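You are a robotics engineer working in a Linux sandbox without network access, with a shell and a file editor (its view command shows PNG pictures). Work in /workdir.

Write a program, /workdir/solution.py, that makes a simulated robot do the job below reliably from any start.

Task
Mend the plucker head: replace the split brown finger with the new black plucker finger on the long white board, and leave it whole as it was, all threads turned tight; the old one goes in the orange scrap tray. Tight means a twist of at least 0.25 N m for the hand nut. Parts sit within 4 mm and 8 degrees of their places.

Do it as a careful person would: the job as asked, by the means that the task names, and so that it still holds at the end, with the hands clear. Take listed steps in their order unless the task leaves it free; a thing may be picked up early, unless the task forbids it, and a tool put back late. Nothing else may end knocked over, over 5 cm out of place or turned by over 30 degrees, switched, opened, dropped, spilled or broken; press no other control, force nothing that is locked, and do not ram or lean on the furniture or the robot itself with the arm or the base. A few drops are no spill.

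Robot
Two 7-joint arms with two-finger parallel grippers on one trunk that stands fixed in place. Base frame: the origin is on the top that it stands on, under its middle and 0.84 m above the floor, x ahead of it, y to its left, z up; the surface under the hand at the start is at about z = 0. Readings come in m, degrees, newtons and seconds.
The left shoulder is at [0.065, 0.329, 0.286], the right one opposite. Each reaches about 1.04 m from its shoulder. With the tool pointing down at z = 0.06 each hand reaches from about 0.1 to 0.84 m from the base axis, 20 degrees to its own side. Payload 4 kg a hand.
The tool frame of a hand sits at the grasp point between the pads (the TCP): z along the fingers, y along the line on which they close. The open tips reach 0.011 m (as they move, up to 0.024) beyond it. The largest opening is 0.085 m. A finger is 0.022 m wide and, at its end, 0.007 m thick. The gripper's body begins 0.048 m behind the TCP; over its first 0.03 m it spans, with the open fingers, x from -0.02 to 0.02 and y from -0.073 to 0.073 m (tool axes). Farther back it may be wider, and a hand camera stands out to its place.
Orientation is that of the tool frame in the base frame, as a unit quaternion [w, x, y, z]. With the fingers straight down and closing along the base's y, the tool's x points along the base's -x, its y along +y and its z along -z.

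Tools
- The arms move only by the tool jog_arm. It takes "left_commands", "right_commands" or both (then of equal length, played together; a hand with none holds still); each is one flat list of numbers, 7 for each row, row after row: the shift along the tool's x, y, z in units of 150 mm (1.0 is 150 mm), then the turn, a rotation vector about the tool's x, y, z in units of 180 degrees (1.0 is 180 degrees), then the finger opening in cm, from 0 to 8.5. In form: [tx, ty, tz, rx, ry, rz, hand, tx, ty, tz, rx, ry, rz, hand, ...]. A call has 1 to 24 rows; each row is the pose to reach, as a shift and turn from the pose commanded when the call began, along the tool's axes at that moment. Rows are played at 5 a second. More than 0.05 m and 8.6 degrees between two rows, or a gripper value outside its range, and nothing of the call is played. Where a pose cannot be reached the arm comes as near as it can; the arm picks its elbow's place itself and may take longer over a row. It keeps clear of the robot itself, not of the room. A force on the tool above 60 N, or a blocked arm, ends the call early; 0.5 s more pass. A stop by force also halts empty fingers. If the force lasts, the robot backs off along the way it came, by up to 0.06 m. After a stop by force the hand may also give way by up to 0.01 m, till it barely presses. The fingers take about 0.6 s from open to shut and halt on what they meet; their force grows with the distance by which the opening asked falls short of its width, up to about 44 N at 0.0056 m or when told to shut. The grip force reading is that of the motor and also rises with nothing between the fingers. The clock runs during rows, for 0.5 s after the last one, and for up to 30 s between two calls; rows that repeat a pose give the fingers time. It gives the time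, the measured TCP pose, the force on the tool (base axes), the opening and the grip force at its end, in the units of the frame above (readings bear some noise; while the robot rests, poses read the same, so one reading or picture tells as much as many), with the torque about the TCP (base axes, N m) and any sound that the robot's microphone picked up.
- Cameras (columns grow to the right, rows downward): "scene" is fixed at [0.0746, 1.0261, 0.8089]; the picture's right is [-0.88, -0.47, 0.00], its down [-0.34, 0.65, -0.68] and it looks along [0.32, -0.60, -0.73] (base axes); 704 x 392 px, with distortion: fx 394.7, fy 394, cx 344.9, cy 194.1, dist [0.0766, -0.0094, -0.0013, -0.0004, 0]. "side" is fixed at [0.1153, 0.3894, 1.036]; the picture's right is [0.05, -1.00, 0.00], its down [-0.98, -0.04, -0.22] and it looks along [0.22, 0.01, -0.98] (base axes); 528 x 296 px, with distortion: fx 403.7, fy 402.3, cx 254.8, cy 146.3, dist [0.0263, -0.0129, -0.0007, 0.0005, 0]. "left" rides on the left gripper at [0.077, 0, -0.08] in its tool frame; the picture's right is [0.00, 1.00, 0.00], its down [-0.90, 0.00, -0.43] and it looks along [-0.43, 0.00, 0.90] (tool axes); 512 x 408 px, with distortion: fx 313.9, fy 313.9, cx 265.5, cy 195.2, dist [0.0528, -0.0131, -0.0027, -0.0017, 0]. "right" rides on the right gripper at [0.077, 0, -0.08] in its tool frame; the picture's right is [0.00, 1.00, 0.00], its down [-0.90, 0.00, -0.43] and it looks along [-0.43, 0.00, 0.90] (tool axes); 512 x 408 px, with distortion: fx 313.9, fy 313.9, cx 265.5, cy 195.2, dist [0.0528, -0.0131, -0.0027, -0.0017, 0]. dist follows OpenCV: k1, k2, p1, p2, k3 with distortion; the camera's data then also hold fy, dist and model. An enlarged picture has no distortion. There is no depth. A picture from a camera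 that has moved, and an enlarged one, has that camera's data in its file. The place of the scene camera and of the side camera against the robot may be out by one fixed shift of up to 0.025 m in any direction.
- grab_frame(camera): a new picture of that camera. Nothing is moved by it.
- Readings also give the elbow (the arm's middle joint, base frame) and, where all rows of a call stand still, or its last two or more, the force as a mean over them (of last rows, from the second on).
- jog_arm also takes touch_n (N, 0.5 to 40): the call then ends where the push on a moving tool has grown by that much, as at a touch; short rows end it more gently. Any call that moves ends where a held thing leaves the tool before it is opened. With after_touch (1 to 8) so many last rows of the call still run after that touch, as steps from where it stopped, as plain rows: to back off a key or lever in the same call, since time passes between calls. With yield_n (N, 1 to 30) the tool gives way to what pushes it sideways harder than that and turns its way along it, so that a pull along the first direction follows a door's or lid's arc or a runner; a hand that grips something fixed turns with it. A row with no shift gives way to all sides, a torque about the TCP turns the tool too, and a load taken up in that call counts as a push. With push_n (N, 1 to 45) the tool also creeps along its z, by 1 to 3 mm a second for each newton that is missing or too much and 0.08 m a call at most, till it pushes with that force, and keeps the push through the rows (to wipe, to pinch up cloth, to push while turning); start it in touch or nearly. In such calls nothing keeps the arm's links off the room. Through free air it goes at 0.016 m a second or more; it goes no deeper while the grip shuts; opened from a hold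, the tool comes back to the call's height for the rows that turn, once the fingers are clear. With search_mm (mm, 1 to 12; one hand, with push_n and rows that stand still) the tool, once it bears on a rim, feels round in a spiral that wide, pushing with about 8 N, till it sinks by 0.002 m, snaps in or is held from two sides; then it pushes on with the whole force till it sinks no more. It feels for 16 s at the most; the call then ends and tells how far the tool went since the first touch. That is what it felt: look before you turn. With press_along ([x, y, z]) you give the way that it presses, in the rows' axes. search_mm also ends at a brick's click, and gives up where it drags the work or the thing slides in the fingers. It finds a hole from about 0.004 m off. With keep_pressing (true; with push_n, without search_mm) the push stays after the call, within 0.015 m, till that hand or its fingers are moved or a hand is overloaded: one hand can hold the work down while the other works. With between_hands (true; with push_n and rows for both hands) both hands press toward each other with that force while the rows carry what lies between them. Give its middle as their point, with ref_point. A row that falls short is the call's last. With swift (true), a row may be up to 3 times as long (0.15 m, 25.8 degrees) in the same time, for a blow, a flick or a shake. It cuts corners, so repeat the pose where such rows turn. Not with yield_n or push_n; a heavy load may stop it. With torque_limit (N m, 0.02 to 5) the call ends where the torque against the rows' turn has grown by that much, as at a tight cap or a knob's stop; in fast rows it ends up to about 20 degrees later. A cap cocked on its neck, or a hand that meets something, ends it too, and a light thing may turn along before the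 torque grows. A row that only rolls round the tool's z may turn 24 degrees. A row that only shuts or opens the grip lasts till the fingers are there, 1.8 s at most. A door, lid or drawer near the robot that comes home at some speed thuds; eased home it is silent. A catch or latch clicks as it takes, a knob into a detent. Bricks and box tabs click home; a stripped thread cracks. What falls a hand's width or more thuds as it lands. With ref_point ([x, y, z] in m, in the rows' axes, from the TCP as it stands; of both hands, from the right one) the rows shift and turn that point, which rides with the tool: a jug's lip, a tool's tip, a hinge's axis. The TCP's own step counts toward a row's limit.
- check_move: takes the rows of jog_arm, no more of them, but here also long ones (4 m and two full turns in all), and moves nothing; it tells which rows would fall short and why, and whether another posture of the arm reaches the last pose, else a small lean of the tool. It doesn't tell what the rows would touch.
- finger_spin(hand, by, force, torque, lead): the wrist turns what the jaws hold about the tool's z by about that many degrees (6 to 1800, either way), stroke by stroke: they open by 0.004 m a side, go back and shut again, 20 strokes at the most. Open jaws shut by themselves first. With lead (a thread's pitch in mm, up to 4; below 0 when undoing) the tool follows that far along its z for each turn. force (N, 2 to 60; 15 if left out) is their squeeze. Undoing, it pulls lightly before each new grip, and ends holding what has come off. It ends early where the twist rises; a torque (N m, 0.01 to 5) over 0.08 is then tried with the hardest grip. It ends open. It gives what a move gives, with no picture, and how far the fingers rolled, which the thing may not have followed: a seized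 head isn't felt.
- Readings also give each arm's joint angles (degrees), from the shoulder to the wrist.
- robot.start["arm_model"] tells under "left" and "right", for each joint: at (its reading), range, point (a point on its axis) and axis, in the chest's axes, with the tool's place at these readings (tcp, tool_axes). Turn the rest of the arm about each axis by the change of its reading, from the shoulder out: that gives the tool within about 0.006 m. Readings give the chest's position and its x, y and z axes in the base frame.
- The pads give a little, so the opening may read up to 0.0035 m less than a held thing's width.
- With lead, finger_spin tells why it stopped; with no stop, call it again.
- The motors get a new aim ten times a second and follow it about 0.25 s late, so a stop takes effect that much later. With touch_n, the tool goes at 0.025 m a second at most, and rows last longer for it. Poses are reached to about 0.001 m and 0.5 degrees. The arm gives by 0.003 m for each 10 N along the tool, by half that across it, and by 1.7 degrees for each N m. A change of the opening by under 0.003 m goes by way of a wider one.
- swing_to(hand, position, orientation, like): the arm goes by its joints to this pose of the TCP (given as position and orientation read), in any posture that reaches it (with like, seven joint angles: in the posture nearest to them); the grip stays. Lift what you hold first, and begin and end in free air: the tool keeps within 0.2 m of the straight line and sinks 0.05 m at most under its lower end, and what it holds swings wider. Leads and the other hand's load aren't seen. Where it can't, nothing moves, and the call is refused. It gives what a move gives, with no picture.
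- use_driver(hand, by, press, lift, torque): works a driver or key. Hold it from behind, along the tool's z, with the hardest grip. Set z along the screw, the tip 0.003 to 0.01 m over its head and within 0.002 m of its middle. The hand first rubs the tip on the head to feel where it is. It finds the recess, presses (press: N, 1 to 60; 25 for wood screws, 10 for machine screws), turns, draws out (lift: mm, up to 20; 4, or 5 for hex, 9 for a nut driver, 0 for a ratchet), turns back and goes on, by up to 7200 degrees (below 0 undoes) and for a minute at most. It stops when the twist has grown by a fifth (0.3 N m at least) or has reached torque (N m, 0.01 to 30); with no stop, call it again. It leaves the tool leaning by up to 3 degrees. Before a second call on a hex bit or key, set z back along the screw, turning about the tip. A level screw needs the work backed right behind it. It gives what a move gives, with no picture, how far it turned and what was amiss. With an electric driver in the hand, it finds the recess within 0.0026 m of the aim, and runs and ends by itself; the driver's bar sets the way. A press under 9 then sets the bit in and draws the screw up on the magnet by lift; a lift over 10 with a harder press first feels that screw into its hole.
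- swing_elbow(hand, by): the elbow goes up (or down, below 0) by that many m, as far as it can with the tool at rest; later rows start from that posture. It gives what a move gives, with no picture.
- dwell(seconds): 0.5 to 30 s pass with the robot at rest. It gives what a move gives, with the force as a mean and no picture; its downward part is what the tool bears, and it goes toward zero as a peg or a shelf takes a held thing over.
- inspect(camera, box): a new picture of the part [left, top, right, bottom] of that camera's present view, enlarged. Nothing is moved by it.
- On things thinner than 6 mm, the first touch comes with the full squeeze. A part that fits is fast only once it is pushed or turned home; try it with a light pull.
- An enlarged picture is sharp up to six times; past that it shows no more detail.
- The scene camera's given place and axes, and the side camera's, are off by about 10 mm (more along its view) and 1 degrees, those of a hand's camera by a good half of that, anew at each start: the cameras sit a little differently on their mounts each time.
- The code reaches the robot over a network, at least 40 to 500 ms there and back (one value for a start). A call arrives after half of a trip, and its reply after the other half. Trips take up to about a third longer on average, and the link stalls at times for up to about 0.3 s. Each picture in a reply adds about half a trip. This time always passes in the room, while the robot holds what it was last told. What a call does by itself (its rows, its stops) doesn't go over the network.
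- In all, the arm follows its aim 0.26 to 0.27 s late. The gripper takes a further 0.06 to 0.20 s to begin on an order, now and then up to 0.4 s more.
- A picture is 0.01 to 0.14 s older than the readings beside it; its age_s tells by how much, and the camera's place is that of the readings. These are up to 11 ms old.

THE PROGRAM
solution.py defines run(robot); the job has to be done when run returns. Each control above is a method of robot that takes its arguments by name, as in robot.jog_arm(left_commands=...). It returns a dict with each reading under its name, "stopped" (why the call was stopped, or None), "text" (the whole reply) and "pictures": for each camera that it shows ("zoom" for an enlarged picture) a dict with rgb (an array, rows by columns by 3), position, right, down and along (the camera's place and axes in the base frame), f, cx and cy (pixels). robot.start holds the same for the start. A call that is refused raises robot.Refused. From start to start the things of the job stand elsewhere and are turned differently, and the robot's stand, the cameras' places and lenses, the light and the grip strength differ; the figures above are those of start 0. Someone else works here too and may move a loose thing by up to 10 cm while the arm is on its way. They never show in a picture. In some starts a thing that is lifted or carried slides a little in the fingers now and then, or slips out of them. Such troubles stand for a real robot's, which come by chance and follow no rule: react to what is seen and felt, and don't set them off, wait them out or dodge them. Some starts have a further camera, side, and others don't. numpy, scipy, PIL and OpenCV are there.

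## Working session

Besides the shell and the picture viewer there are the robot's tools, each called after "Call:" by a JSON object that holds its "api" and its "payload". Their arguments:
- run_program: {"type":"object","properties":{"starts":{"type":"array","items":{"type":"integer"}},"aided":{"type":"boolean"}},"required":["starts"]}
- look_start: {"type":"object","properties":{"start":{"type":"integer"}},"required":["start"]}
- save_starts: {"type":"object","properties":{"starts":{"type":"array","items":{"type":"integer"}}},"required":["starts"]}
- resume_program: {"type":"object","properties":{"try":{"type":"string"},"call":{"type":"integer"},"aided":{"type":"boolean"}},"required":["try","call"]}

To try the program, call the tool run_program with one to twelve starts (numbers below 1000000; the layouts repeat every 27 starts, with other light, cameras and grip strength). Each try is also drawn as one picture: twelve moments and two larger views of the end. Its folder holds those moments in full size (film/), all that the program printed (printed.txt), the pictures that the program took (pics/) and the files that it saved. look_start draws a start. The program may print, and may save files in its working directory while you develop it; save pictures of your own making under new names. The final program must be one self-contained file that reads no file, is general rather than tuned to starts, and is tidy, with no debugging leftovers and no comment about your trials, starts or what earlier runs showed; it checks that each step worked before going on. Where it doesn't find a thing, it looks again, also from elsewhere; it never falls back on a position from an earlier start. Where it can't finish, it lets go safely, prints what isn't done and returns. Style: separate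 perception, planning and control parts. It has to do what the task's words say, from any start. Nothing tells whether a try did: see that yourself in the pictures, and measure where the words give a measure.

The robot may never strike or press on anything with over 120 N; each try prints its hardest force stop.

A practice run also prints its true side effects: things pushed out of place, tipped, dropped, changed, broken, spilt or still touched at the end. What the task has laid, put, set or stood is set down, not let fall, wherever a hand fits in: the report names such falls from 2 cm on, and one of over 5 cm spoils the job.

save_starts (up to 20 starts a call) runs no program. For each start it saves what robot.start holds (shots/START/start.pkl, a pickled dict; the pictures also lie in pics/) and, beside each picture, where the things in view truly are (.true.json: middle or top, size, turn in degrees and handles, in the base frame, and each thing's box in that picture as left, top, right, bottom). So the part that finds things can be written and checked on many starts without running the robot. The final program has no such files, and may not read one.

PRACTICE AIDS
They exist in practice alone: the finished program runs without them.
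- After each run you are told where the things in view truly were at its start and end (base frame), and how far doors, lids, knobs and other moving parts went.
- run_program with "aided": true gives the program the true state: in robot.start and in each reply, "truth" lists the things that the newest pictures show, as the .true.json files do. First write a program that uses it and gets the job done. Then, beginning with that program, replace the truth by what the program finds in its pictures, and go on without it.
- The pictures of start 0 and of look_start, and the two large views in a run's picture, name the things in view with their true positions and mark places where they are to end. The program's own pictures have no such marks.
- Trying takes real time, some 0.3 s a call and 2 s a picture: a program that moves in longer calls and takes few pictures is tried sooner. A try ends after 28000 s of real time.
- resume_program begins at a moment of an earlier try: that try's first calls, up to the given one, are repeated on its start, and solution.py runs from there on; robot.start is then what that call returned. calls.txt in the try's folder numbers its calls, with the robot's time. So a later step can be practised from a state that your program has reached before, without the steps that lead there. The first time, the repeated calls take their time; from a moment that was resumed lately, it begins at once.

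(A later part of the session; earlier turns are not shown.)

```bash
cd /workdir; ls; wc -l src/*; cat build.sh; cat src/a_base.py
```

```text
__pycache__
build.sh
dev.py
ex.py
fake.py
kin.py
lib0.py
lib1.py
mont.py
old
ov.py
pics
runs
shots
show.py
solution.py
src
start0
sub.py
suffix.py
summ.py
tile.py
tmp
widths.py
  323 src/a_base.py
  393 src/b_view.py
  305 src/c_plan.py
  164 src/d_arm.py
  404 src/e_job.py
 1589 total
#!/bin/bash
cd /workdir; cat src/[a-e]_*.py "$@" > solution.py; python3 -m py_compile solution.py && wc -l solution.py
"""Mend the plucker head: swap its split brown finger for the new black one.

The left arm does the work and sees with its hand camera. The program looks over the bench,
picks the next step from what it sees, does it and looks again, so that a part that slipped
or was moved is simply found anew. Sections: geometry, perception, planning, control, job.
Lengths are in metres and angles in degrees unless a name says otherwise.
"""
from dataclasses import dataclass, field
from itertools import islice, product, takewhile

import cv2
import numpy as np
from scipy.ndimage import binary_fill_holes, map_coordinates
from scipy.optimize import least_squares
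from scipy.spatial import cKDTree
from scipy.spatial.transform import Rotation


class Setback(Exception):
    """A step went wrong in a way that looking again may put right."""


class Refusal(Setback):
    """The robot would not carry out a call, and nothing has moved."""


# ======================================================================================
# Geometry: poses, the shapes of the parts and of the hand, and what is known of the bench
# ======================================================================================

UP = np.array([0.0, 0.0, 1.0])
FINGERS_DOWN = np.diag([1.0, -1.0, -1.0])


def rotation(vector):
    """Matrix of a rotation vector."""
    return cv2.Rodrigues(np.radians(np.asarray(vector, float)))[0]


def rotation_vector(matrix):
    return Rotation.from_matrix(matrix).as_rotvec(degrees=True)


def attitude(tilt, towards):
    """Rotation that tips the z axis towards a bearing and keeps the y axis level."""
    return rotation(towards * UP) @ rotation([0, tilt, 0])


def heading(angle):
    """Level unit vector at this bearing."""
    return np.array([np.cos(np.radians(angle)), np.sin(np.radians(angle)), 0.0])


def bearing(vector):
    return np.degrees(np.arctan2(vector[1], vector[0]))


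def wrap(angle, period=360.0):
    return (angle + period / 2) % period - period / 2


def level_distance(a, b):
    return np.hypot(a[0] - b[0], a[1] - b[1])


@dataclass
class Pose:
    """A place and a rotation. A part's own z is its axis, pointing to its top."""
    p: np.ndarray = field(default_factory=lambda: np.zeros(3))
    R: np.ndarray = field(default_factory=lambda: np.eye(3))

    def __matmul__(self, other):
        return Pose(self.apply(other.p), self.R @ other.R)

    def apply(self, points):
        return np.asarray(points) @ self.R.T + self.p

    def inverse(self):
        return Pose(-self.R.T @ self.p, self.R.T)

    def nudged(self, change):
        """Shifted by change[:3] and turned about its own place by change[3:]."""
        return Pose(self.p + change[:3], rotation(change[3:]) @ self.R)

    def spun(self, angle):
        """Turned about its own axis."""
        return Pose(self.p, self.R @ rotation(angle * UP))

    @property
    def axis(self):
        return self.R[:, 2]

    @property
    def tilt(self):
        return np.degrees(np.arccos(np.clip(self.R[2, 2], -1, 1)))

    @property
    def spin(self):
        return bearing(self.R[:, 0])


def tool_rotation(yaw, lean):
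    """The tool pointing down with its camera towards yaw, its tips leaning that same way."""
    return attitude(-lean, yaw) @ FINGERS_DOWN


def stance_of(tool, near):
    """A tool pose as six numbers that blend well: place, lean as a level rotation vector, yaw.

    The yaw is counted through full turns, as the wrist does, and taken nearest to `near`.
    """
    lean = (180 - tool.tilt) * heading(bearing(tool.axis) - 90)
    yaw = bearing(rotation(-lean) @ tool.R[:, 0])
    return np.r_[tool.p, lean[:2], near + wrap(yaw - near)]


def pose_of(stance):
    return Pose(stance[:3], rotation([*stance[3:5], 0]) @ rotation(stance[5] * UP) @ FINGERS_DOWN)


def raised(stance, height):
    return stance + [0, 0, height, 0, 0, 0]


def alike(stance, other, distance, angle):
    return np.abs((stance - other) / np.repeat([distance, angle], 3)).max() < 1


def blend(start, goal, step, turn=7.0):
    """Stances on the straight way to the goal, no more than a step and a turn apart."""
    change = goal - start
    count = int(np.ceil(max(np.linalg.norm(change[:3]) / step, np.linalg.norm(change[3:]) / turn, 1)))
    return np.linspace(start, goal, count + 1)[1:]


def circle(radius, z, centre=(0, 0), count=24):
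    angle = np.linspace(0, 2 * np.pi, count, endpoint=False)
    return np.c_[centre[0] + radius * np.cos(angle), centre[1] + radius * np.sin(angle), np.full(count, z)]


@dataclass(eq=False)
class Shape:
    """Something turned: convex sections (z0, r0, z1, r1) along its axis, perhaps with holes."""
    name: str
    colour: str
    sections: list
    holes: list = ()
    copies: list = ((0, 0),)

    def __post_init__(self):
        self.pieces = [np.vstack([circle(r, z, centre, 64 if r > 0.05 else 24) for z, r in ((z0, r0), (z1, r1))])
                       for centre in self.copies for z0, r0, z1, r1 in self.sections]
        self.points = np.vstack([*self.pieces, *self.holes])
        self.radius = np.linalg.norm(self.points[:, :2], axis=1).max()

    def lowest(self, pose):
        return pose.apply(self.points)[:, 2].min()

    def resting(self, place, turn):
        """The pose with this rotation that just touches the level surface at the place."""
        return Pose(place - UP * self.lowest(Pose(R=turn)), turn)


@dataclass(eq=False)
class Part(Shape):
    """A shape that the hand moves."""
    width: float = 0.0      # between the pads
    pinches: tuple = ()     # where on its axis the pads may aim, best first
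    backs: tuple = ()       # how far the TCP may stay behind that point, best first
    slant: int = 0          # the most that the tool may slant against its axis
    seat: float = 0.0       # height of its middle above the hub's underside when fitted
    entry: float = 0.0      # how far it slides down into that seat
    lying: int = 0          # its tilt when it lies on its side
    attitudes: list = ()    # ways that it may come to rest

    def grips(self, slant=180):
        """Poses of the part in the tool frame, the most natural first."""
        most = min(slant, self.slant)
        for pinch, angle, back in product(self.pinches, sorted(range(-most, most + 1, 5), key=abs), self.backs):
            turn = tool_rotation(0, angle)
            if pinch >= 0 or abs(angle) >= 75:    # its foot can only be taken from the side
                yield Pose(pinch * UP - back * turn[:, 2], turn).inverse()


SOCKETS = [0.068 * heading(45 * k)[:2] for k in range(8)]
THREAD_PITCH, THREAD_LENGTH = 0.0015, 0.009
TRAY_LENGTH, TRAY_FLOOR, TRAY_RIM = 0.17, 0.004, 0.034
BOARD_THICKNESS = 0.014

FINGER = dict(sections=[(-0.035, 0.0082, -0.021, 0.0082), (-0.021, 0.0127, -0.015, 0.0127),
                        (-0.015, 0.0095, 0.035, 0.0055)],
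              width=0.017, pinches=(0.006, 0.018, 0.028, -0.034, 0.035), backs=(0.014, 0.018, 0.022, 0.025),
              slant=135, seat=0.050, entry=0.014, lying=98,
              attitudes=[np.eye(3)] + [attitude(98, way) for way in range(0, 360, 30)]
              + [attitude(tilt, way) for tilt in (55, 135) for way in range(0, 360, 60)])
NEW = Part("new finger", "black", **FINGER)
OLD = Part("split finger", "brown", **FINGER)
BOSS = Shape("the nut's underside", "brass", [(-0.0145, 0.0095, -0.0075, 0.0095)])
KNOB = Shape("the nut without its boss", "red", [(-0.0075, 0.0205, 0.0075, 0.0205)])
NUT = Part("hand nut", "red", BOSS.sections + KNOB.sections,
           width=0.041, pinches=(0.0,), backs=(0.010, 0.014, 0.018, 0.022),
           slant=135, seat=0.0895, entry=0.018, lying=90,
           attitudes=[np.eye(3), FINGERS_DOWN] + [attitude(90, way) for way in range(0, 360, 30)]
           + [attitude(40, way) for way in range(0, 360, 60)])
PLATE = Part("finger plate", "blue", [(-0.020, 0.092, -0.016, 0.092), (-0.016, 0.017, 0.020, 0.017)],
             holes=[circle(0.0105, -0.018, socket) for socket in SOCKETS],
             width=0.034, pinches=(0.002,), backs=(0.015,), slant=30, seat=0.055, entry=0.058,
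             attitudes=[np.eye(3)] + [attitude(tilt, way) for tilt in (25, 50) for way in range(0, 360, 30)])
DISC = Shape("plate without its holes", PLATE.colour, PLATE.sections)

# The hub's origin is the middle of its underside; its x axis points to the socket to be mended.
HUB = Shape("hub", "steel", [(0.0, 0.095, 0.029, 0.095), (0.029, 0.007, 0.093, 0.007)])
BARE_FINGER = [(0.029, 0.013, 0.035, 0.013), (0.035, 0.0095, 0.085, 0.006)]
COVERED_FINGER = [(0.039, 0.0095, 0.085, 0.006)]


def fingers_in(sockets, covered):
    """What shows of the fingers in these sockets, with or without the plate over them."""
    return Shape("fingers", "finger", COVERED_FINGER if covered else BARE_FINGER, copies=[SOCKETS[k] for k in sockets])


def tip_reach(width):
    """How far the jaws reach beyond the TCP at this opening."""
    return np.interp(width, [0.016, 0.03, 0.04, 0.06, 0.085], [0.024, 0.0233, 0.0223, 0.0187, 0.011])


def jaw_pieces(width):
    """Convex pieces of both jaws in the tool frame, each as the corners of two rectangles."""
    half, tip = width / 2, tip_reach(width)
    lofts = [((tip, 0.011, half, half + 0.0075), (tip - 0.038, 0.011, half, half + 0.0075)),
             ((tip - 0.010, 0.009, half, half + 0.013), (tip - 0.046, 0.014, half + 0.002, half + 0.022)),
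             ((tip - 0.040, 0.014, half + 0.002, half + 0.024), (-0.062, 0.020, 0.004, min(0.073, half + 0.056)))]
    return [np.array([(sx * x, side * y, z) for z, x, *ys in loft for y in ys for sx in (-1, 1)])
            for loft in lofts for side in (-1, 1)]


def hand_points(width):
    """Points on the outside of the hand in the tool frame: jaws, palm, body, camera and wrist."""
    points = []
    for near, far in (piece.reshape(2, 2, 2, 3) for piece in jaw_pieces(width)):
        corners = np.linspace(near, far, 5)
        points.append(np.linspace(corners[:, :, 0], corners[:, :, 1], 3).reshape(-1, 3))
    points.append(list(product((-0.02, 0, 0.02), np.linspace(-0.03, 0.03, 7), [-0.048])))
    points.append(list(product((0.05, 0.078, 0.106), (-0.022, 0, 0.022), (-0.07, -0.11))))
    points += [circle(0.042, -0.08), circle(0.048, -0.13), circle(0.06, -0.17, (0.03, 0)), circle(0.05, -0.25)]
    return np.vstack(points)


@dataclass
class Tray:
    """As much of the tray as lies open: rows of x, y and the distance from there to the edge."""
    cells: np.ndarray

    @property
    def middle(self):
        return self.cells[self.cells[:, 2] > 0.95 * self.cells[:, 2].max(), :2].mean(0)

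    @property
    def edge(self):
        return self.cells[self.cells[:, 2] < 0.003, :2]

    def depth(self, place):
        """How far inside the opening a place is; negative outside it."""
        return (self.cells[:, 2] - np.linalg.norm(self.cells[:, :2] - place[:2], axis=1)).max()

    def takes_in(self, other):
        """Whether the other is only this same opening, or a part of it."""
        return min(map(self.depth, other.edge)) > -0.008


@dataclass
class Bench:
    """What is known of the things on the bench. A part that is missing from `parts` is not known."""
    hub: Pose = None
    tray: Tray = None
    parts: dict = field(default_factory=dict)
    room: np.ndarray = None     # rows of x, y and the distance from there to anything but bare board
    tight: bool = True

    @property
    def level(self):
        """Height of the board."""
        return self.hub.p[2] if self.hub else BOARD_THICKNESS

    def seat(self, part):
        """The pose of a part when it is fitted."""
        centre = SOCKETS[0] if part in (OLD, NEW) else (0, 0)
        return self.hub @ Pose(np.array([*centre, part.seat]))

    def fitted(self, part, above=0.004):
        """Whether the part sits in its seat, or straight over it by no more than `above`."""
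        pose, seat = self.parts.get(part), self.seat(part)
        return (pose is not None and pose.tilt < 8 and level_distance(pose.p, seat.p) < 0.004
                and pose.p[2] - seat.p[2] < above)

    def lies_on(self, part, base):
        """Whether the part is on the hub or the plate, whichever is given."""
        pose, under = self.parts.get(part), self.hub if base is HUB else self.parts.get(base)
        return (pose is not None and under is not None and level_distance(pose.p, under.p) < base.radius
                and pose.p[2] > base.lowest(under))

    def in_tray(self, part):
        pose = self.parts.get(part)
        return pose is not None and self.tray.depth(pose.p) > 0.003 and pose.p[2] < self.level + 0.045

    @property
    def plate_astray(self):
        """Whether the plate is neither in its seat nor flat on the board beside the hub."""
        pose = self.parts[PLATE]
        overlaps = level_distance(pose.p, self.hub.p) < HUB.radius + PLATE.radius - 0.005
        return not self.fitted(PLATE) and (overlaps or pose.tilt > 6)

    def overhang(self, points):
        """How far low points stand out beyond the board, where there may be things that are not known."""
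        low, board = points[points[:, 2] < 0.16, :2], self.room[self.room[:, 2] > 0.01, :2]
        return np.maximum(board.min(0) - low, low - board.max(0)).max(initial=0) if len(board) else 0

    def things(self, but=()):
        """Shapes and poses of the known things, with the seven sound fingers as one."""
        known = [(part, pose) for part, pose in self.parts.items() if part not in but]
        if self.hub and HUB not in but:
            known += [(HUB, self.hub), (fingers_in(range(1, 8), self.fitted(PLATE)), self.hub)]
        return known
```

```bash
cd /workdir; cat src/b_view.py
```

```text
# ======================================================================================
# Perception: colour classes, outlines, and fitting the parts' shapes to them
# ======================================================================================

WEAK_MATCH, FAIR_MATCH, GOOD_MATCH, SURE_MATCH = 0.42, 0.5, 0.62, 0.74
CELL = 0.0025
GRID = np.dstack(np.mgrid[0.1:0.6:CELL, -0.1:1.0:CELL])     # places on the part of the counter in reach


def grown(mask, pixels):
    kernel = cv2.getStructuringElement(cv2.MORPH_ELLIPSE, (2 * pixels + 1,) * 2)
    return cv2.dilate(mask.astype(np.uint8), kernel).astype(bool)


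def balanced(rgb):
    """The picture, smoothed and scaled so that its white surfaces come out as 1, 1, 1."""
    image = cv2.GaussianBlur(rgb.astype(np.float32), (0, 0), 0.8)
    high, low = image.max(2), image.min(2)
    pale = (low > 0.7 * high) & (high > 0.5 * np.percentile(high, 90))
    unclipped = pale & (high < 245)
    cast = np.median(image[unclipped], 0) if unclipped.sum() > 500 else np.ones(3)
    white = max(np.percentile(high[pale], 70), 160.0) if pale.sum() > 500 else 200.0
    return image * (cast.mean() / cast / white).astype(np.float32)


def colour_classes(image):
    """Masks of the colours in the job."""
    hue, _, value = cv2.split(cv2.cvtColor(image, cv2.COLOR_RGB2HSV))
    chroma = value - image.min(2)
    strength = chroma / (value + 0.05)
    around = cv2.morphologyEx(value, cv2.MORPH_CLOSE, np.ones((61, 61), np.uint8))
    warm = np.abs(hue - 30) < 18
    classes = {"blue": (np.abs(hue - 218) < 22) & (strength > 0.27) & (chroma > 0.075),
               "red": (np.abs(wrap(hue + 12)) < 24) & (strength > 0.24),
               "brass": (np.abs(hue - 45) < 27) & (strength > 0.2),
               "orange": warm & ((strength > 0.5) | (strength > 0.3) & (value > 0.65))}
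    dark = ((value < 0.17) | (value < 0.33) & (value < 0.6 * around)) & ~(classes["blue"] | classes["red"])
    brown = warm & (strength > 0.14) & (value < 0.75) & (strength < np.where(hue < 24, 0.33, 0.55))
    classes["brown"] = brown | dark & ~grown(~grown(brown, 5), 5)    # with the deep shade between its ribs
    classes["black"] = dark & ~(warm & (strength > 0.22))
    classes["finger"] = dark | brown & (strength > 0.22)
    contrast = np.linalg.norm(np.gradient(cv2.GaussianBlur(value, (0, 0), 1.2)), axis=0) / value.clip(0.05)
    classes["bare"] = (value > 0.45) & (value < 1.12) & (strength < 0.15) & (contrast < 0.03)
    return classes


class Camera:
    """The hand camera: its lens, and its mount in the tool frame."""

    def __init__(self, picture, tool):
        self.K = np.array([[picture["f"], 0, picture["cx"]],
                           [0, picture.get("fy", picture["f"]), picture["cy"]], [0, 0, 1]])
        self.size = picture["rgb"].shape[:2]
        self.maps = cv2.initUndistortRectifyMap(self.K, np.array(picture.get("dist", np.zeros(5))), None,
                                                self.K, self.size[::-1], cv2.CV_32FC1)
        self.valid = ~grown(cv2.remap(np.ones(self.size, np.uint8), *self.maps, cv2.INTER_NEAREST) == 0, 2)
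        axes = np.c_[picture["right"], picture["down"], picture["along"]]
        self.mount = tool.inverse() @ Pose(np.array(picture["position"]), Rotation.from_matrix(axes).as_matrix())


class View:
    """One picture of the hand camera, free of distortion, with the hand's state at that time."""

    def __init__(self, camera, rgb, tool, width):
        self.camera, self.tool, self.width = camera, tool, width
        self.image = balanced(cv2.remap(np.ascontiguousarray(rgb), *camera.maps, cv2.INTER_LINEAR,
                                        borderMode=cv2.BORDER_REPLICATE))
        self.classes = colour_classes(self.image)
        self.aim()

    def aim(self):
        """Work out from the camera's mount where it looks from, and which pixels the jaws leave open."""
        self.eye = self.tool @ self.camera.mount
        self.open = self.camera.valid & ~grown(self.paint(map(self.tool.apply, jaw_pieces(self.width))), 3)

    def project(self, points):
        local = (points - self.eye.p) @ self.eye.R
        return local[..., :2] / np.maximum(local[..., 2:], 0.01) * np.diag(self.camera.K)[:2] + self.camera.K[:2, 2]

    def on_plane(self, pixel, height):
        """Where the pixel's ray meets the level plane at this height."""
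        ray = self.eye.R @ np.linalg.solve(self.camera.K, [*pixel, 1.0])
        return self.eye.p + ray * (height - self.eye.p[2]) / min(ray[2], -1e-3)

    def from_above(self, mask, height):
        """The open part of a mask as it falls on the GRID at this height."""
        pixels = self.project(np.dstack([GRID, np.full(GRID.shape[:2], height)])).astype(np.float32)
        return cv2.remap((mask & self.open).astype(np.uint8), pixels[..., 0], pixels[..., 1], cv2.INTER_NEAREST)

    def scale(self, place):
        """Pixels to the metre at this place."""
        return self.camera.K[0, 0] / np.linalg.norm(place - self.eye.p)

    def outline(self, points):
        pixels = self.project(points)
        return pixels[cv2.convexHull(pixels.astype(np.float32), returnPoints=False)[:, 0]]

    def paint(self, pieces, holes=()):
        """Mask of the pixels that these convex pieces cover."""
        mask = np.zeros(self.camera.size, np.uint8)
        for group, value in ((pieces, 1), (holes, 0)):
            for piece in group:
                cv2.fillConvexPoly(mask, np.round(self.outline(piece) * 8).astype(np.int32), value, cv2.LINE_8, 3)
        return mask

    def silhouette(self, shape, pose):
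        return self.paint(map(pose.apply, shape.pieces), map(pose.apply, shape.holes))

    def gaps(self, shape, pose, pixels):
        """Signed distance in pixels from the shape's silhouette, negative inside it."""
        def gap(points):
            corners = self.outline(pose.apply(points))
            side = np.roll(corners, -1, 0) - corners
            normal = side[:, ::-1] * [1, -1] / (np.linalg.norm(side, axis=1, keepdims=True) + 1e-9)
            return (pixels @ normal.T - (normal * corners).sum(1)).max(1)
        solid = np.min([gap(piece) for piece in shape.pieces], 0)
        return np.max([solid] + [-gap(hole) for hole in shape.holes], 0)


class Sight:
    """What a view shows of one colour, leaving out the jaws and the small things that are known."""

    def __init__(self, view, colour, things=()):
        self.view, self.open = view, view.open.copy()
        for shape, pose in things:
            if shape not in (HUB, PLATE):
                self.open &= ~grown(view.silhouette(shape, pose), 3)
        if colour == NUT.colour:
            self.open &= ~grown(view.classes[BOSS.colour], 2)
        self.mask = cv2.medianBlur(view.classes[colour].astype(np.uint8), 3)
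        self.edges = self._edges()

    def _edges(self):
        """Border pixels of the colour, each moved to where the picture changes most."""
        border = np.array(np.nonzero((self.mask > cv2.erode(self.mask, np.ones((3, 3), np.uint8))) & self.open))
        slope = np.array(np.gradient(cv2.GaussianBlur(self.mask.astype(np.float32), (0, 0), 1.5)))
        slope = slope[:, border[0], border[1]]
        normal = -slope / (np.linalg.norm(slope, axis=0) + 1e-9)
        steps = np.arange(-2.5, 3.6, 0.5)
        line = border[:, :, None] + normal[:, :, None] * steps
        profile = np.stack([map_coordinates(self.view.image[..., c], line, order=1, mode="nearest")
                            for c in range(3)], -1)
        change = np.linalg.norm(profile[:, 2:] - profile[:, :-2], axis=-1) ** 4 + 1e-12
        return (border + normal * (change @ steps[1:-1] / change.sum(1)))[::-1].T

    def edges_near(self, shape, pose, gate, most=160):
        pixels = self.edges[np.abs(self.view.gaps(shape, pose, self.edges)) < gate]
        return pixels[np.linspace(0, len(pixels) - 1, min(most, len(pixels))).astype(int)]

    def blobs(self):
        """Middle and area of each patch of the colour."""
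        solid = cv2.morphologyEx(self.mask & self.open, cv2.MORPH_OPEN, np.ones((5, 5), np.uint8))
        contours = cv2.findContours(solid, cv2.RETR_EXTERNAL, cv2.CHAIN_APPROX_SIMPLE)[0]
        moments = [cv2.moments(cv2.convexHull(contour)) for contour in contours]
        return [(np.array([m["m10"], m["m01"]]) / m["m00"], m["m00"]) for m in moments]

    def tally(self, shape, pose):
        """Counts of pixels inside the silhouette and on a rim round it: all, and those of the colour."""
        inside = self.view.silhouette(shape, pose)
        x, y, width, height = cv2.boundingRect(inside)
        window = np.s_[max(y - 6, 0):y + height + 6, max(x - 6, 0):x + width + 6]
        inside, visible, colour = inside[window] > 0, self.open[window], self.mask[window] > 0
        rim = grown(inside, 5) & ~grown(inside, 1)
        return np.array([np.count_nonzero(area & visible & kind) for area in (inside, rim) for kind in (True, colour)])


def match(shape, pose, sights):
    """How well the shape explains the pictures: 1 if it is all of its colour and its rim is not."""
    inside, hits, rim, spills = sum(sight.tally(shape, pose) for sight in sights)
    return hits / (inside + 20) - spills / (rim + 1)


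def misfit(seen, gate):
    """Residuals of (view, shape, pose, pixels) that grow only slowly for stray edges."""
    gaps = np.concatenate([view.gaps(shape, pose, pixels) for view, shape, pose, pixels in seen]) / (gate / 4)
    return 0.75 * np.sign(gaps) * np.sqrt(np.log1p(gaps ** 2))


def fit_pose(shape, guess, sights, spread, axes=np.eye(3)):
    """The pose near the guess whose silhouettes lie on the colour's edges in all the pictures.

    spread says how far the guess may be off in each shift and turn along the axes.
    """
    def pose(x):
        return guess.nudged(((x * spread).reshape(2, 3) @ axes.T).ravel())

    x = np.zeros(6)
    widest = max(spread[:3]) * max(sight.view.scale(guess.p) for sight in sights)
    for gate in np.geomspace(max(1.3 * widest, 8), 3, 3):
        edges = [(sight.view, sight.edges_near(shape, pose(x), gate)) for sight in sights]
        x = least_squares(lambda x: np.r_[x, misfit([(view, shape, pose(x), pixels) for view, pixels in edges], gate)],
                          x, max_nfev=12, ftol=1e-3).x
    return pose(x)


def find_whole_head(views, level):
    """Roughly where the head stands on the board: a plate with a nut over it, both at their heights."""
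    blues, reds = ([Sight(view, part.colour) for view in views] for part in (PLATE, NUT))
    places = [np.r_[sight.view.on_plane(middle, level + PLATE.seat - 0.016)[:2], level]
              for sight in blues for middle, _ in sight.blobs()]
    scores = [match(DISC, Pose(place + PLATE.seat * UP), blues) + match(NUT, Pose(place + NUT.seat * UP), reds)
              for place in places]
    return places[np.argmax(scores)] if max(scores, default=0) > 0.6 else None


def calibrate(camera, views, head):
    """Fit the camera's mount to views of the whole head from several sides; returns the head's exact place."""
    shapes = [DISC, KNOB]
    sights = [(k, Sight(view, shape.colour)) for view in views for k, shape in enumerate(shapes)]
    spread, mount = np.r_[[0.006] * 3, [0.6] * 3, [0.02, 0.02, 0.02, 0, 0, 0] * 2], camera.mount

    def poses(x):
        change = (x * spread).reshape(3, 6)
        camera.mount = mount.nudged(change[0])
        for view in views:
            view.eye = view.tool @ camera.mount
        return [Pose(head + part.seat * UP).nudged(change[k]) for k, part in ((1, PLATE), (2, NUT))]

    def residuals(x):
        now = poses(x)
        return np.r_[x, misfit([(view, shapes[k], now[k], pixels) for view, k, pixels in edges], gate)]

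    x = np.zeros(len(spread))
    for gate in (30, 12, 5, 3):
        edges = [(sight.view, k, sight.edges_near(shapes[k], poses(x)[k], gate)) for k, sight in sights]
        x = least_squares(residuals, x, max_nfev=12, ftol=1e-3).x
    plate = poses(x)[0]
    for view in views:
        view.aim()
    return plate.p - PLATE.seat * UP


def nut_way_up(pose, views):
    """The nut's pose with its axis through its top, as told by the brass boss on its underside."""
    def evidence(pose):
        total = 0
        for view in views:
            shows = view.open & (view.silhouette(BOSS, pose) > 0)
            if pose.axis @ (view.eye.p - pose.apply(-0.0075 * UP)) > 0:
                shows &= view.silhouette(KNOB, pose) == 0
            total += 2.5 * np.count_nonzero(shows & view.classes[BOSS.colour]) - np.count_nonzero(shows)
        return total

    return max(pose, Pose(pose.p, pose.R @ FINGERS_DOWN), key=evidence)


def fit_part(part, guess, sights, spread):
    """A part's pose near the guess. The plate's spin and the nut's way up do not show in their outlines."""
    pose = fit_pose({PLATE: DISC, NUT: KNOB}.get(part, part), guess, sights, spread)
    if part is PLATE:
        pose = max((pose.spun(angle) for angle in range(-21, 24, 3)), key=lambda pose: match(PLATE, pose, sights))
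        return fit_pose(PLATE, pose, sights, [0.001, 0.001, 0.001, 0, 0, 1])
    return nut_way_up(pose, [sight.view for sight in sights]) if part is NUT else pose


def settled(part, pose):
    """The pose in the nearest attitude in which the part rests on a level surface."""
    if part is PLATE:
        return Pose(pose.p, attitude(0, pose.spin))
    tilt = min((0, part.lying, 180) if part is NUT else (0, part.lying), key=lambda tilt: abs(tilt - pose.tilt))
    return Pose(pose.p, attitude(tilt, bearing(pose.axis)))


def supports(part, place, bench):
    """Heights at which the underside of a part at this place can be."""
    heights = [bench.level - BOARD_THICKNESS, bench.level]
    bases = [pose for shape, pose in bench.things(but=[part]) if shape in (HUB, PLATE)]
    if (any(level_distance(place, pose.p) < HUB.radius + 0.025 for pose in bases)
            or bench.tray.depth(place) > -0.02):
        heights += list(bench.level + np.arange(0.015, 0.1, 0.015))
    return heights


def guesses_from_blob(part, sights, sight, middle, bench):
    """The likeliest few resting poses of a part that shows as a patch with this middle."""
    best = []
    for turn in part.attitudes:
        rise = -part.lowest(Pose(R=turn))
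        poses = [Pose(sight.view.on_plane(middle, height + rise), turn) for height in supports(
            part, sight.view.on_plane(middle, bench.level + 0.04), bench)]
        best.append(max(((match(part, pose, sights), pose) for pose in poses), key=lambda pair: pair[0]))
    return [pose for score, pose in sorted(best, key=lambda pair: -pair[0])[:3] if score > 0.25]


def find_part(part, views, bench, expected=None, least=GOOD_MATCH):
    """Poses where the views show the part, best first. The expected pose is tried first."""
    sights = [Sight(view, part.colour, bench.things(but=[part])) for view in views]

    def rated(pose):
        heights = supports(part, pose.p, bench)
        rests = heights[0] - 0.008 < part.lowest(pose) < heights[-1] + 0.012
        return match(part, pose, sights) * rests

    def fitted(guess):
        """Score and pose; a part is taken to lean on something only if that fits clearly better."""
        level = fit_part(part, settled(part, guess), sights, [0.01, 0.01, 0.01, 0, 0, 10])
        leaning = fit_part(part, guess, sights, [0.01, 0.01, 0.01, 15, 15, 15])
        return max((rated(level), level), (rated(leaning) - 0.07, leaning), key=lambda pair: pair[0])

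    found = [fitted(expected)] if expected else []
    if found and found[0][0] > SURE_MATCH:
        return [found[0][1]]
    for sight in sights:
        for middle, area in sight.blobs():
            place = sight.view.on_plane(middle, bench.level + 0.03)
            size = area / (np.pi * (part.radius * sight.view.scale(place)) ** 2)
            known = any(score > SURE_MATCH and level_distance(place, pose.p) < 0.02 for score, pose in found)
            if 0.3 < size < 5 and on_bench(place) and not known:
                found += [fitted(guess) for guess in guesses_from_blob(part, sights, sight, middle, bench)]
    poses = []
    for score, pose in sorted(found, key=lambda pair: -pair[0]):
        if score > least and all(level_distance(pose.p, other.p) > 0.03 for other in poses):
            poses.append(pose)
    return poses


def on_bench(place):
    """Whether a place is on the part of the counter that the left hand can work on."""
    return 0.12 < place[0] < 0.62 and -0.06 < place[1] < 0.96


def find_hub(views, bench, guess, covered):
    """The hub's pose from its ring of fingers, spun like the guess as nearly as the ring allows."""
    loose = [(part, pose) for part, pose in bench.parts.items() if not bench.fitted(part) or part is NUT]
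    sights = [Sight(view, "finger", loose) for view in views]
    ring, sound = fingers_in(range(8), covered), fingers_in(range(1, 8), covered)
    spread = [0.005, 0.005, 0, 0, 0, 4]
    hub = fit_pose(ring, guess, sights, spread)
    if match(sound, hub, sights) < GOOD_MATCH:
        places = sorted((sights[0].view.on_plane(middle, guess.p[2] + 0.05) for middle, _ in sights[0].blobs()),
                        key=lambda place: abs(level_distance(place, guess.p) - 0.068))[:4]
        hubs = [Pose(place - 0.068 * heading(way) - 0.05 * UP, attitude(0, guess.spin + wrap(way - guess.spin, 45)))
                for place in places for way in range(0, 360, 6)]
        hub = fit_pose(ring, max([hub] + hubs, key=lambda pose: match(ring, pose, sights)), sights, spread)
    return hub if match(ring, hub, sights) > 0.5 else None


def odd_sockets(views, hub, covered):
    """The sockets that are empty or hold a brown finger, the plainest case first."""
    def shares(colour):
        sights = [Sight(view, colour) for view in views]
        tallies = [sum(sight.tally(fingers_in([k], covered), hub) for sight in sights) for k in range(8)]
        return np.array([(hits + 20 * (colour == "finger")) / (inside + 20) for inside, hits, _, _ in tallies])

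    black = shares("finger") - shares("brown")
    return [k for k in np.argsort(black) if black[k] < 0.5 * np.median(black)]


def patches_of(cells):
    """The connected patches of a map, the largest first."""
    count, labels = cv2.connectedComponents(cells)
    sizes = np.bincount(labels.ravel())
    return (labels == k for k in sorted(range(1, count), key=lambda k: -sizes[k]))


def depths(patch):
    """Rows of x, y and the distance from there to the outside of the patch, as a map."""
    return np.dstack([GRID, CELL * cv2.distanceTransform(patch.astype(np.uint8), cv2.DIST_L2, 5)])


def find_tray(views, level):
    """Where the views show orange at the height of the tray's rim, and none of them shows white."""
    orange, white = (np.max([view.from_above(view.classes[colour], level + TRAY_RIM) for view in views], 0)
                     for colour in ("orange", "bare"))
    cells = binary_fill_holes(orange & ~white).astype(np.uint8)
    for patch in islice(patches_of(cv2.morphologyEx(cells, cv2.MORPH_OPEN, np.ones((5, 5), np.uint8))), 4):
        tray = Tray(depths(patch)[patch])
        length = max(cv2.minAreaRect(tray.edge.astype(np.float32))[1])
        if tray.depth(tray.middle) > 0.014 and 0.06 < length < TRAY_LENGTH + 0.04:
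            return tray
    return None


def measure_room(views, level):
    """Rows of x, y and the distance from there to the nearest place that no view shows as bare board."""
    bare = np.max([view.from_above(~grown(~(view.classes["bare"] & view.open), 5), level) for view in views], 0)
    large = takewhile(lambda patch: patch.sum() * CELL ** 2 > 0.02, patches_of(bare))
    return depths(sum(large, np.zeros_like(bare)))[::4, ::4].reshape(-1, 3)


def check_grip(part, grip, view, bench):
    """The part's pose in the tool frame as the view shows it, or None if it does not show it well.

    Between the pads a part can only slide, along its axis or downwards.
    """
    sights = [Sight(view, part.colour, bench.things(but=[part]))]
    held = view.tool @ grip
    slides = [Pose(held.p - way * distance, held.R) for way in (held.axis, UP) for distance in np.arange(-12, 36, 2) / 1000]
    best = max(slides, key=lambda pose: match(part, pose, sights) - 2 * np.linalg.norm(pose.p - held.p))
    pose = fit_pose(KNOB if part is NUT else part, best, sights, [0.0003, 0.0002, 0.001, 0, 0, 0], view.tool.R)
    return view.tool.inverse() @ pose if match(part, pose, sights) > GOOD_MATCH else None
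```

```bash
cd /workdir; cat src/c_plan.py
```

```text
# ======================================================================================
# Planning: what to do next, where to hold a part, and ways that the arm can go
# ======================================================================================

JAW_GAP = 0.011             # how much wider than a part the jaws open
WIDE_OPEN = 0.085
READY_JOINTS = np.array([0.0, -12, 0, 130, 0, 40, 0])
SHELF_HEIGHT = 0.44
LID_THICKNESS = 0.009       # allowed for whatever may lie on the tray's rim
SPINS = range(0, 360, 15)
ASIDE, IN_PLACE = "aside", "in its place"


def next_step(bench):
    """The part to move next and where it goes, or None when the job is done."""
    swapped = bench.in_tray(OLD) and bench.fitted(NEW)
    if bench.plate_astray:
        return (NUT if bench.fitted(NUT, above=0.03) else PLATE), ASIDE
    if swapped and bench.fitted(PLATE):
        return None if bench.fitted(NUT) and bench.tight else (NUT, IN_PLACE)
    if bench.fitted(NUT) and bench.parts[NEW].tilt > 8:
        return NEW, ASIDE    # stand it up while there is still room on the board
    if bench.lies_on(NUT, HUB) or bench.lies_on(NUT, PLATE):
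        return NUT, ASIDE
    if swapped or bench.fitted(PLATE):
        return PLATE, (IN_PLACE if swapped else ASIDE)
    return (NEW if bench.in_tray(OLD) else OLD), IN_PLACE


def free_spins(part):
    """Turns about its own axis that make no difference to a part. The plate goes back as it was."""
    return (0,) if part is PLATE else SPINS


def shelf_front(y):
    """Shelves overhang the back of the counter, deeper on the left."""
    return np.interp(y, [0.40, 0.46], [0.430, 0.398])


def shelf_gap(points):
    return np.hypot((shelf_front(points[:, 1]) - points[:, 0]).clip(0), (SHELF_HEIGHT - points[:, 2]).clip(0)).min()


def wrist_limit(y):
    """How far ahead the wrist may come."""
    return shelf_front(y) - 0.053


def rise_needed(points, obstacles, beside, above):
    """How far the points must go up to pass upright cylinders (x, y, radius, top) with these margins."""
    near = np.linalg.norm(points[:, None, :2] - obstacles[:, :2], axis=-1) < obstacles[:, 2] + beside
    return max((np.where(near, obstacles[:, 3], -1) + above - points[:, 2:]).max(), 0)


def spread_out(places, merits, distance):
    """The best of the places that are more than this distance apart, the best first."""
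    chosen = []
    for place in places[np.argsort(-merits)]:
        if all(level_distance(place, other) > distance for other in chosen):
            chosen.append(place)
    return chosen


@dataclass
class Posture:
    stance: np.ndarray
    joints: np.ndarray


@dataclass
class Way:
    ready: Posture      # the posture to swing into first, or None
    waypoints: list     # through free air
    end: Posture


class Body:
    """Points on the hand and on what it holds, in the tool frame. A held part is given room to slide."""

    def __init__(self, width, part=None, grip=None):
        self.points = np.vstack([hand_points(width)] + ([grip.apply(part.points)] if part else []))
        self.headroom = 0.035 if part else 0.018


class ArmModel:
    """An arm's kinematics, to foresee how its joints will follow the tool."""

    def __init__(self, start, side):
        model = start["arm_model"][side]
        chest = Pose(np.array(start["chest position"]), np.array(start["chest axes"]).T)
        self.rest, self.range = np.array(model["at"]), np.array(model["range"])
        self.points, self.axes = chest.apply(model["point"]), np.array(model["axis"]) @ chest.R.T
        self.tool = chest @ Pose(np.array(model["tcp"]), Rotation.from_matrix(np.array(model["tool_axes"]).T).as_matrix())
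        self.shoulder, self.hand_length = self.points[1], np.linalg.norm(self.tool.p - self.points[5])

    def forward(self, joints):
        """The tool's pose, and a point on and the direction of each joint's axis."""
        link, points, axes = Pose(), [], []
        for point, axis, angle in zip(self.points, self.axes, joints - self.rest):
            points.append(link.apply(point))
            axes.append(link.R @ axis)
            turn = rotation(axis * angle)
            link = link @ Pose(point - turn @ point, turn)
        return link @ self.tool, np.array(points), np.array(axes)

    def wrist(self, tool):
        return tool.p - self.hand_length * tool.axis

    def outwards(self, place):
        return bearing(place - self.shoulder)

    def stance(self, tool):
        """The tool's stance with the wrist as little wound up as it can be."""
        return stance_of(tool, self.outwards(self.wrist(tool)))

    def ready(self, facing=0.0):
        """The arm unwound, its elbow up and its hand well above the bench."""
        joints = READY_JOINTS - facing * np.eye(7)[0]
        return Posture(self.stance(self.forward(joints)[0]), joints)

    def reaches(self, tool):
        wrist = self.wrist(tool)
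        return (tool.tilt > 123 and 0.253 < np.linalg.norm(wrist - self.shoulder) < 0.7
                and wrist[0] <= wrist_limit(wrist[1]))

    def near_shelf(self, tool, elbow):
        wrist = self.wrist(tool)
        return (wrist[0] > wrist_limit(wrist[1]) + 0.006
                or shelf_gap(np.linspace(elbow, wrist, 4)[:2]) < 0.078
                or shelf_gap(np.linspace(wrist, tool.p, 7)[:4]) < 0.047)

    def can_swing(self, joints, goal):
        """Whether the arm keeps off the shelves when all its joints turn evenly to the goal."""
        links = map(self.forward, np.linspace(joints, goal, 15)[1:])
        return not any(self.near_shelf(tool, points[3]) for tool, points, _ in links)

    def follow(self, posture, waypoints):
        """The posture after going through the waypoints, or None if a joint or the shelf forbids it."""
        stance, joints = posture.stance, posture.joints
        limits = np.maximum(self.range[:, 1] - 3, np.abs(joints) + 4)
        for waypoint in waypoints:
            for stance in blend(stance, waypoint, 0.015, 5):
                goal, before = pose_of(stance), joints
                for _ in range(2):
                    tool, points, axes = self.forward(joints)
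                    slopes = np.hstack([np.cross(axes, tool.p - points), axes])
                    error = np.r_[goal.p - tool.p, cv2.Rodrigues(goal.R @ tool.R.T)[0].ravel()]
                    joints = joints + np.degrees(slopes @ np.linalg.solve(slopes.T @ slopes + 1e-4 * np.eye(6), error))
                strained = (np.abs(joints) > limits).any() or np.abs(joints - before).max() > 20
                if strained or self.near_shelf(goal, points[3]):
                    return None
        return Posture(stance, joints)


class Planner:
    """Chooses holds, places and ways from what is known of the bench."""

    def __init__(self, arm, bench):
        self.arm, self.bench = arm, bench
        self.missed = []    # tool poses at which a grasp has failed

    def obstacles(self, floor, but=()):
        """Upright cylinders (x, y, radius, top) round the floor, the arm's column and the known things."""
        rows = [[0, 0, 10, floor], [*self.arm.shoulder[:2], 0.06, 0.2]]
        for shape, pose in self.bench.things(but):
            for piece in map(pose.apply, shape.pieces):
                middle = piece.mean(0)[:2]
                rows.append([*middle, np.linalg.norm(piece[:, :2] - middle, axis=1).max(), piece[:, 2].max()])
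        if self.bench.tray:
            rows += [[x, y, 0.005, self.bench.level + TRAY_RIM + LID_THICKNESS] for x, y in self.bench.tray.edge[::3]]
        return np.array(rows)

    def clear(self, stances, body, but=()):
        """The stances, each raised till the body is well clear of everything."""
        obstacles = self.obstacles(self.bench.level + 0.006, but)
        return [raised(stance, rise_needed(pose_of(stance).apply(body.points), obstacles, 0.018, body.headroom))
                for stance in stances]

    def routes(self, start, goal, body, but=()):
        """Lists of waypoints through free air to the clear stance over the goal, the lowest first."""
        start, goal = self.clear([start, goal], body, but)
        line = blend(start, goal, 0.015, 6)
        heights = np.array(self.clear(line, body, but))[:, 2]
        if np.allclose(heights, line[:, 2]):
            yield [start, goal]
        for height in max(start[2], *heights) + np.array([0, 0.04, 0.09]):
            yield [start, raised(start, height - start[2]), raised(goal, height - goal[2]), goal]

    def way(self, posture, stances, body, but=(), down=False):
        """A way to above the first of the stances that the arm can get to, or come down into.

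        If there is none from this posture, the way begins with a swing into a ready one.
        """
        stances = list(islice(stances, 8))
        for swing, goal in product((False, True), stances):
            ready = self.arm.ready(self.arm.outwards(self.arm.wrist(pose_of(goal)))) if swing else None
            start = ready or posture
            for waypoints in self.routes(start.stance, goal, body, but):
                end = self.arm.follow(start, waypoints + [goal] * down)
                if end:
                    return Way(ready, waypoints, end)
        return None

    def viewpoints(self, mount, target, distance, turn, leans, aside=0.0):
        """Stances from which the camera sees the target, turned by so much from looking straight outwards."""
        for lean in leans:
            axes = tool_rotation(self.arm.outwards(target) + turn, lean)
            tool = Pose(target - axes @ mount.apply(distance * np.array([aside, -0.1, 1])), axes)
            wrist = self.arm.wrist(tool)
            tool.p[0] -= np.clip(wrist[0] + 0.004 - wrist_limit(wrist[1]), 0, 0.2 * distance)
            if self.arm.reaches(tool):
                yield self.arm.stance(tool)

    def holds(self, part, pose, grip, spins):
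        """Stances in which the hand can hold the part in this pose with this grip, the best first."""
        tools = [pose.spun(spin) @ grip.inverse() for spin in spins]
        tools = [tool for tool in tools if abs(tool.R[2, 1]) < 0.3 and self.arm.reaches(tool)]
        if not tools:
            return []
        floor = min(self.bench.level, max(part.lowest(pose), self.bench.level - BOARD_THICKNESS))
        obstacles, hand = self.obstacles(floor, but=[part]), hand_points(part.width + JAW_GAP)
        choices = []
        for tool in tools:
            stance, points = self.arm.stance(tool), tool.apply(hand)
            tightness = sum(rise_needed(points, obstacles, beside, 0.001) > 0 for beside in (0.002, 0.005, 0.009))
            wound = abs(stance[5] - self.arm.outwards(self.arm.wrist(tool)))
            if tightness < 3 and wound < 165:
                cost = tightness + wound / 90 + 6 * abs(tool.R[2, 1]) + 25 * self.bench.overhang(points)
                choices.append((cost, stance))
        return [stance for _, stance in sorted(choices, key=lambda pair: pair[0])]

    def placing(self, posture, part, grip, goals):
        """A way to hold the gripped part in the first of the goals that can be reached."""
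        stances = (stance for goal in goals for stance in self.holds(part, goal, grip, free_spins(part))[:4])
        return self.way(posture, stances, Body(part.width, part, grip), but=[part], down=True)

    def grasping(self, posture, part, goals, slant):
        """A way to grasp the part so that it can then be brought to one of the goals."""
        pose = self.bench.parts[part]
        for grip in part.grips(slant):
            stances = [stance for stance in self.holds(part, pose, grip, SPINS)
                       if not any(alike(stance, other, 0.008, 16) for other in self.missed)]
            if stances and any(self.holds(part, goal, grip, SPINS) for goal in goals):
                way = self.way(posture, stances, Body(part.width + JAW_GAP), down=True)
                if way and self.placing(way.end, part, pose_of(way.end.stance).inverse() @ pose, goals):
                    return way
        return None

    def free_places(self, part):
        """Places on the board near the head, with the distance from each to a known thing and to anything at all."""
        rows = self.bench.room[np.linalg.norm(self.bench.room[:, :2] - self.bench.hub.p[:2], axis=1) < 0.3]
        known = self.obstacles(0, but=[part])[1:]
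        apart = (np.linalg.norm(rows[:, None, :2] - known[:, :2], axis=-1) - known[:, 2]).min(1)
        return np.c_[rows[:, :2], np.full(len(rows), self.bench.level)], apart, np.minimum(rows[:, 2], apart)

    def spots(self, part):
        """Free places to stand a part on, the best first. The roomiest is kept for the plate."""
        places, apart, room = self.free_places(part)
        reach = np.linalg.norm((places - self.arm.shoulder)[:, :2], axis=1)
        usable = (reach > 0.25) & (places[:, 0] < wrist_limit(places[:, 1]) - 0.01)
        if part is PLATE:
            usable &= (apart > part.radius + 0.006) & (room > 0.7 * part.radius)
        else:
            if self.bench.lies_on(PLATE, HUB):
                kept = places[np.argmax(room * usable)]
                room = np.minimum(room, np.linalg.norm(places - kept, axis=1) - PLATE.radius)
            usable &= room > 0.03
        merit = room.clip(0, part.radius + 0.04) - 0.1 * np.linalg.norm(places - self.bench.hub.p, axis=1)
        return spread_out(places[usable], merit[usable], 0.04)[:8]

    def places(self, part):
        """Poses in which the part is where the job wants it. The split finger goes in as flat as it can."""
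        if part is not OLD:
            return [self.bench.seat(part)]
        floor = np.r_[self.bench.tray.middle, self.bench.level + TRAY_FLOOR]
        tilts = (OLD.lying, 55, 40) if self.bench.tray.depth(floor) > 0.045 else ()
        return [OLD.resting(floor, attitude(tilt, self.arm.outwards(floor) + 180 + way))
                for tilt, way in [*product(tilts, (0, -30, 30, -60, 60, 180, 120, -120)), (0, 0)]]

    def upright_rests(self, part):
        return [part.resting(spot, attitude(0, self.bench.hub.spin)) for spot in self.spots(part)]

    def lying_rests(self, part):
        """Poses on its side on the bare board, the roomiest first."""
        if part is PLATE:
            return []
        places, _, room = self.free_places(part)
        poses = [part.resting(spot, attitude(part.lying, way)) for way in range(0, 360, 30)
                 for spot in spread_out(places[room > 0.022], room[room > 0.022], 0.028)]
        gaps = room[cKDTree(places).query([pose.apply(part.points) for pose in poses])[1]].min(1) if poses else []
        return [poses[k] for k in np.argsort(gaps)[::-1] if gaps[k] > 0.008]

    def handy_rests(self, part):
        """Those lying rests from which the part can be taken up again and stood upright."""
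        grips = [grip for grip in part.grips(55) if grip.tilt < 128]

        def handy(pose):
            if self.bench.overhang(pose.apply([0.09 * UP])):
                return False
            stances = (stance for grip in grips for stance in self.holds(part, pose, grip, (0, 180)))
            return self.way(self.arm.ready(), islice(stances, 2), Body(part.width + JAW_GAP), but=[part], down=True)

        return list(islice(filter(handy, self.lying_rests(part)), 30))
```

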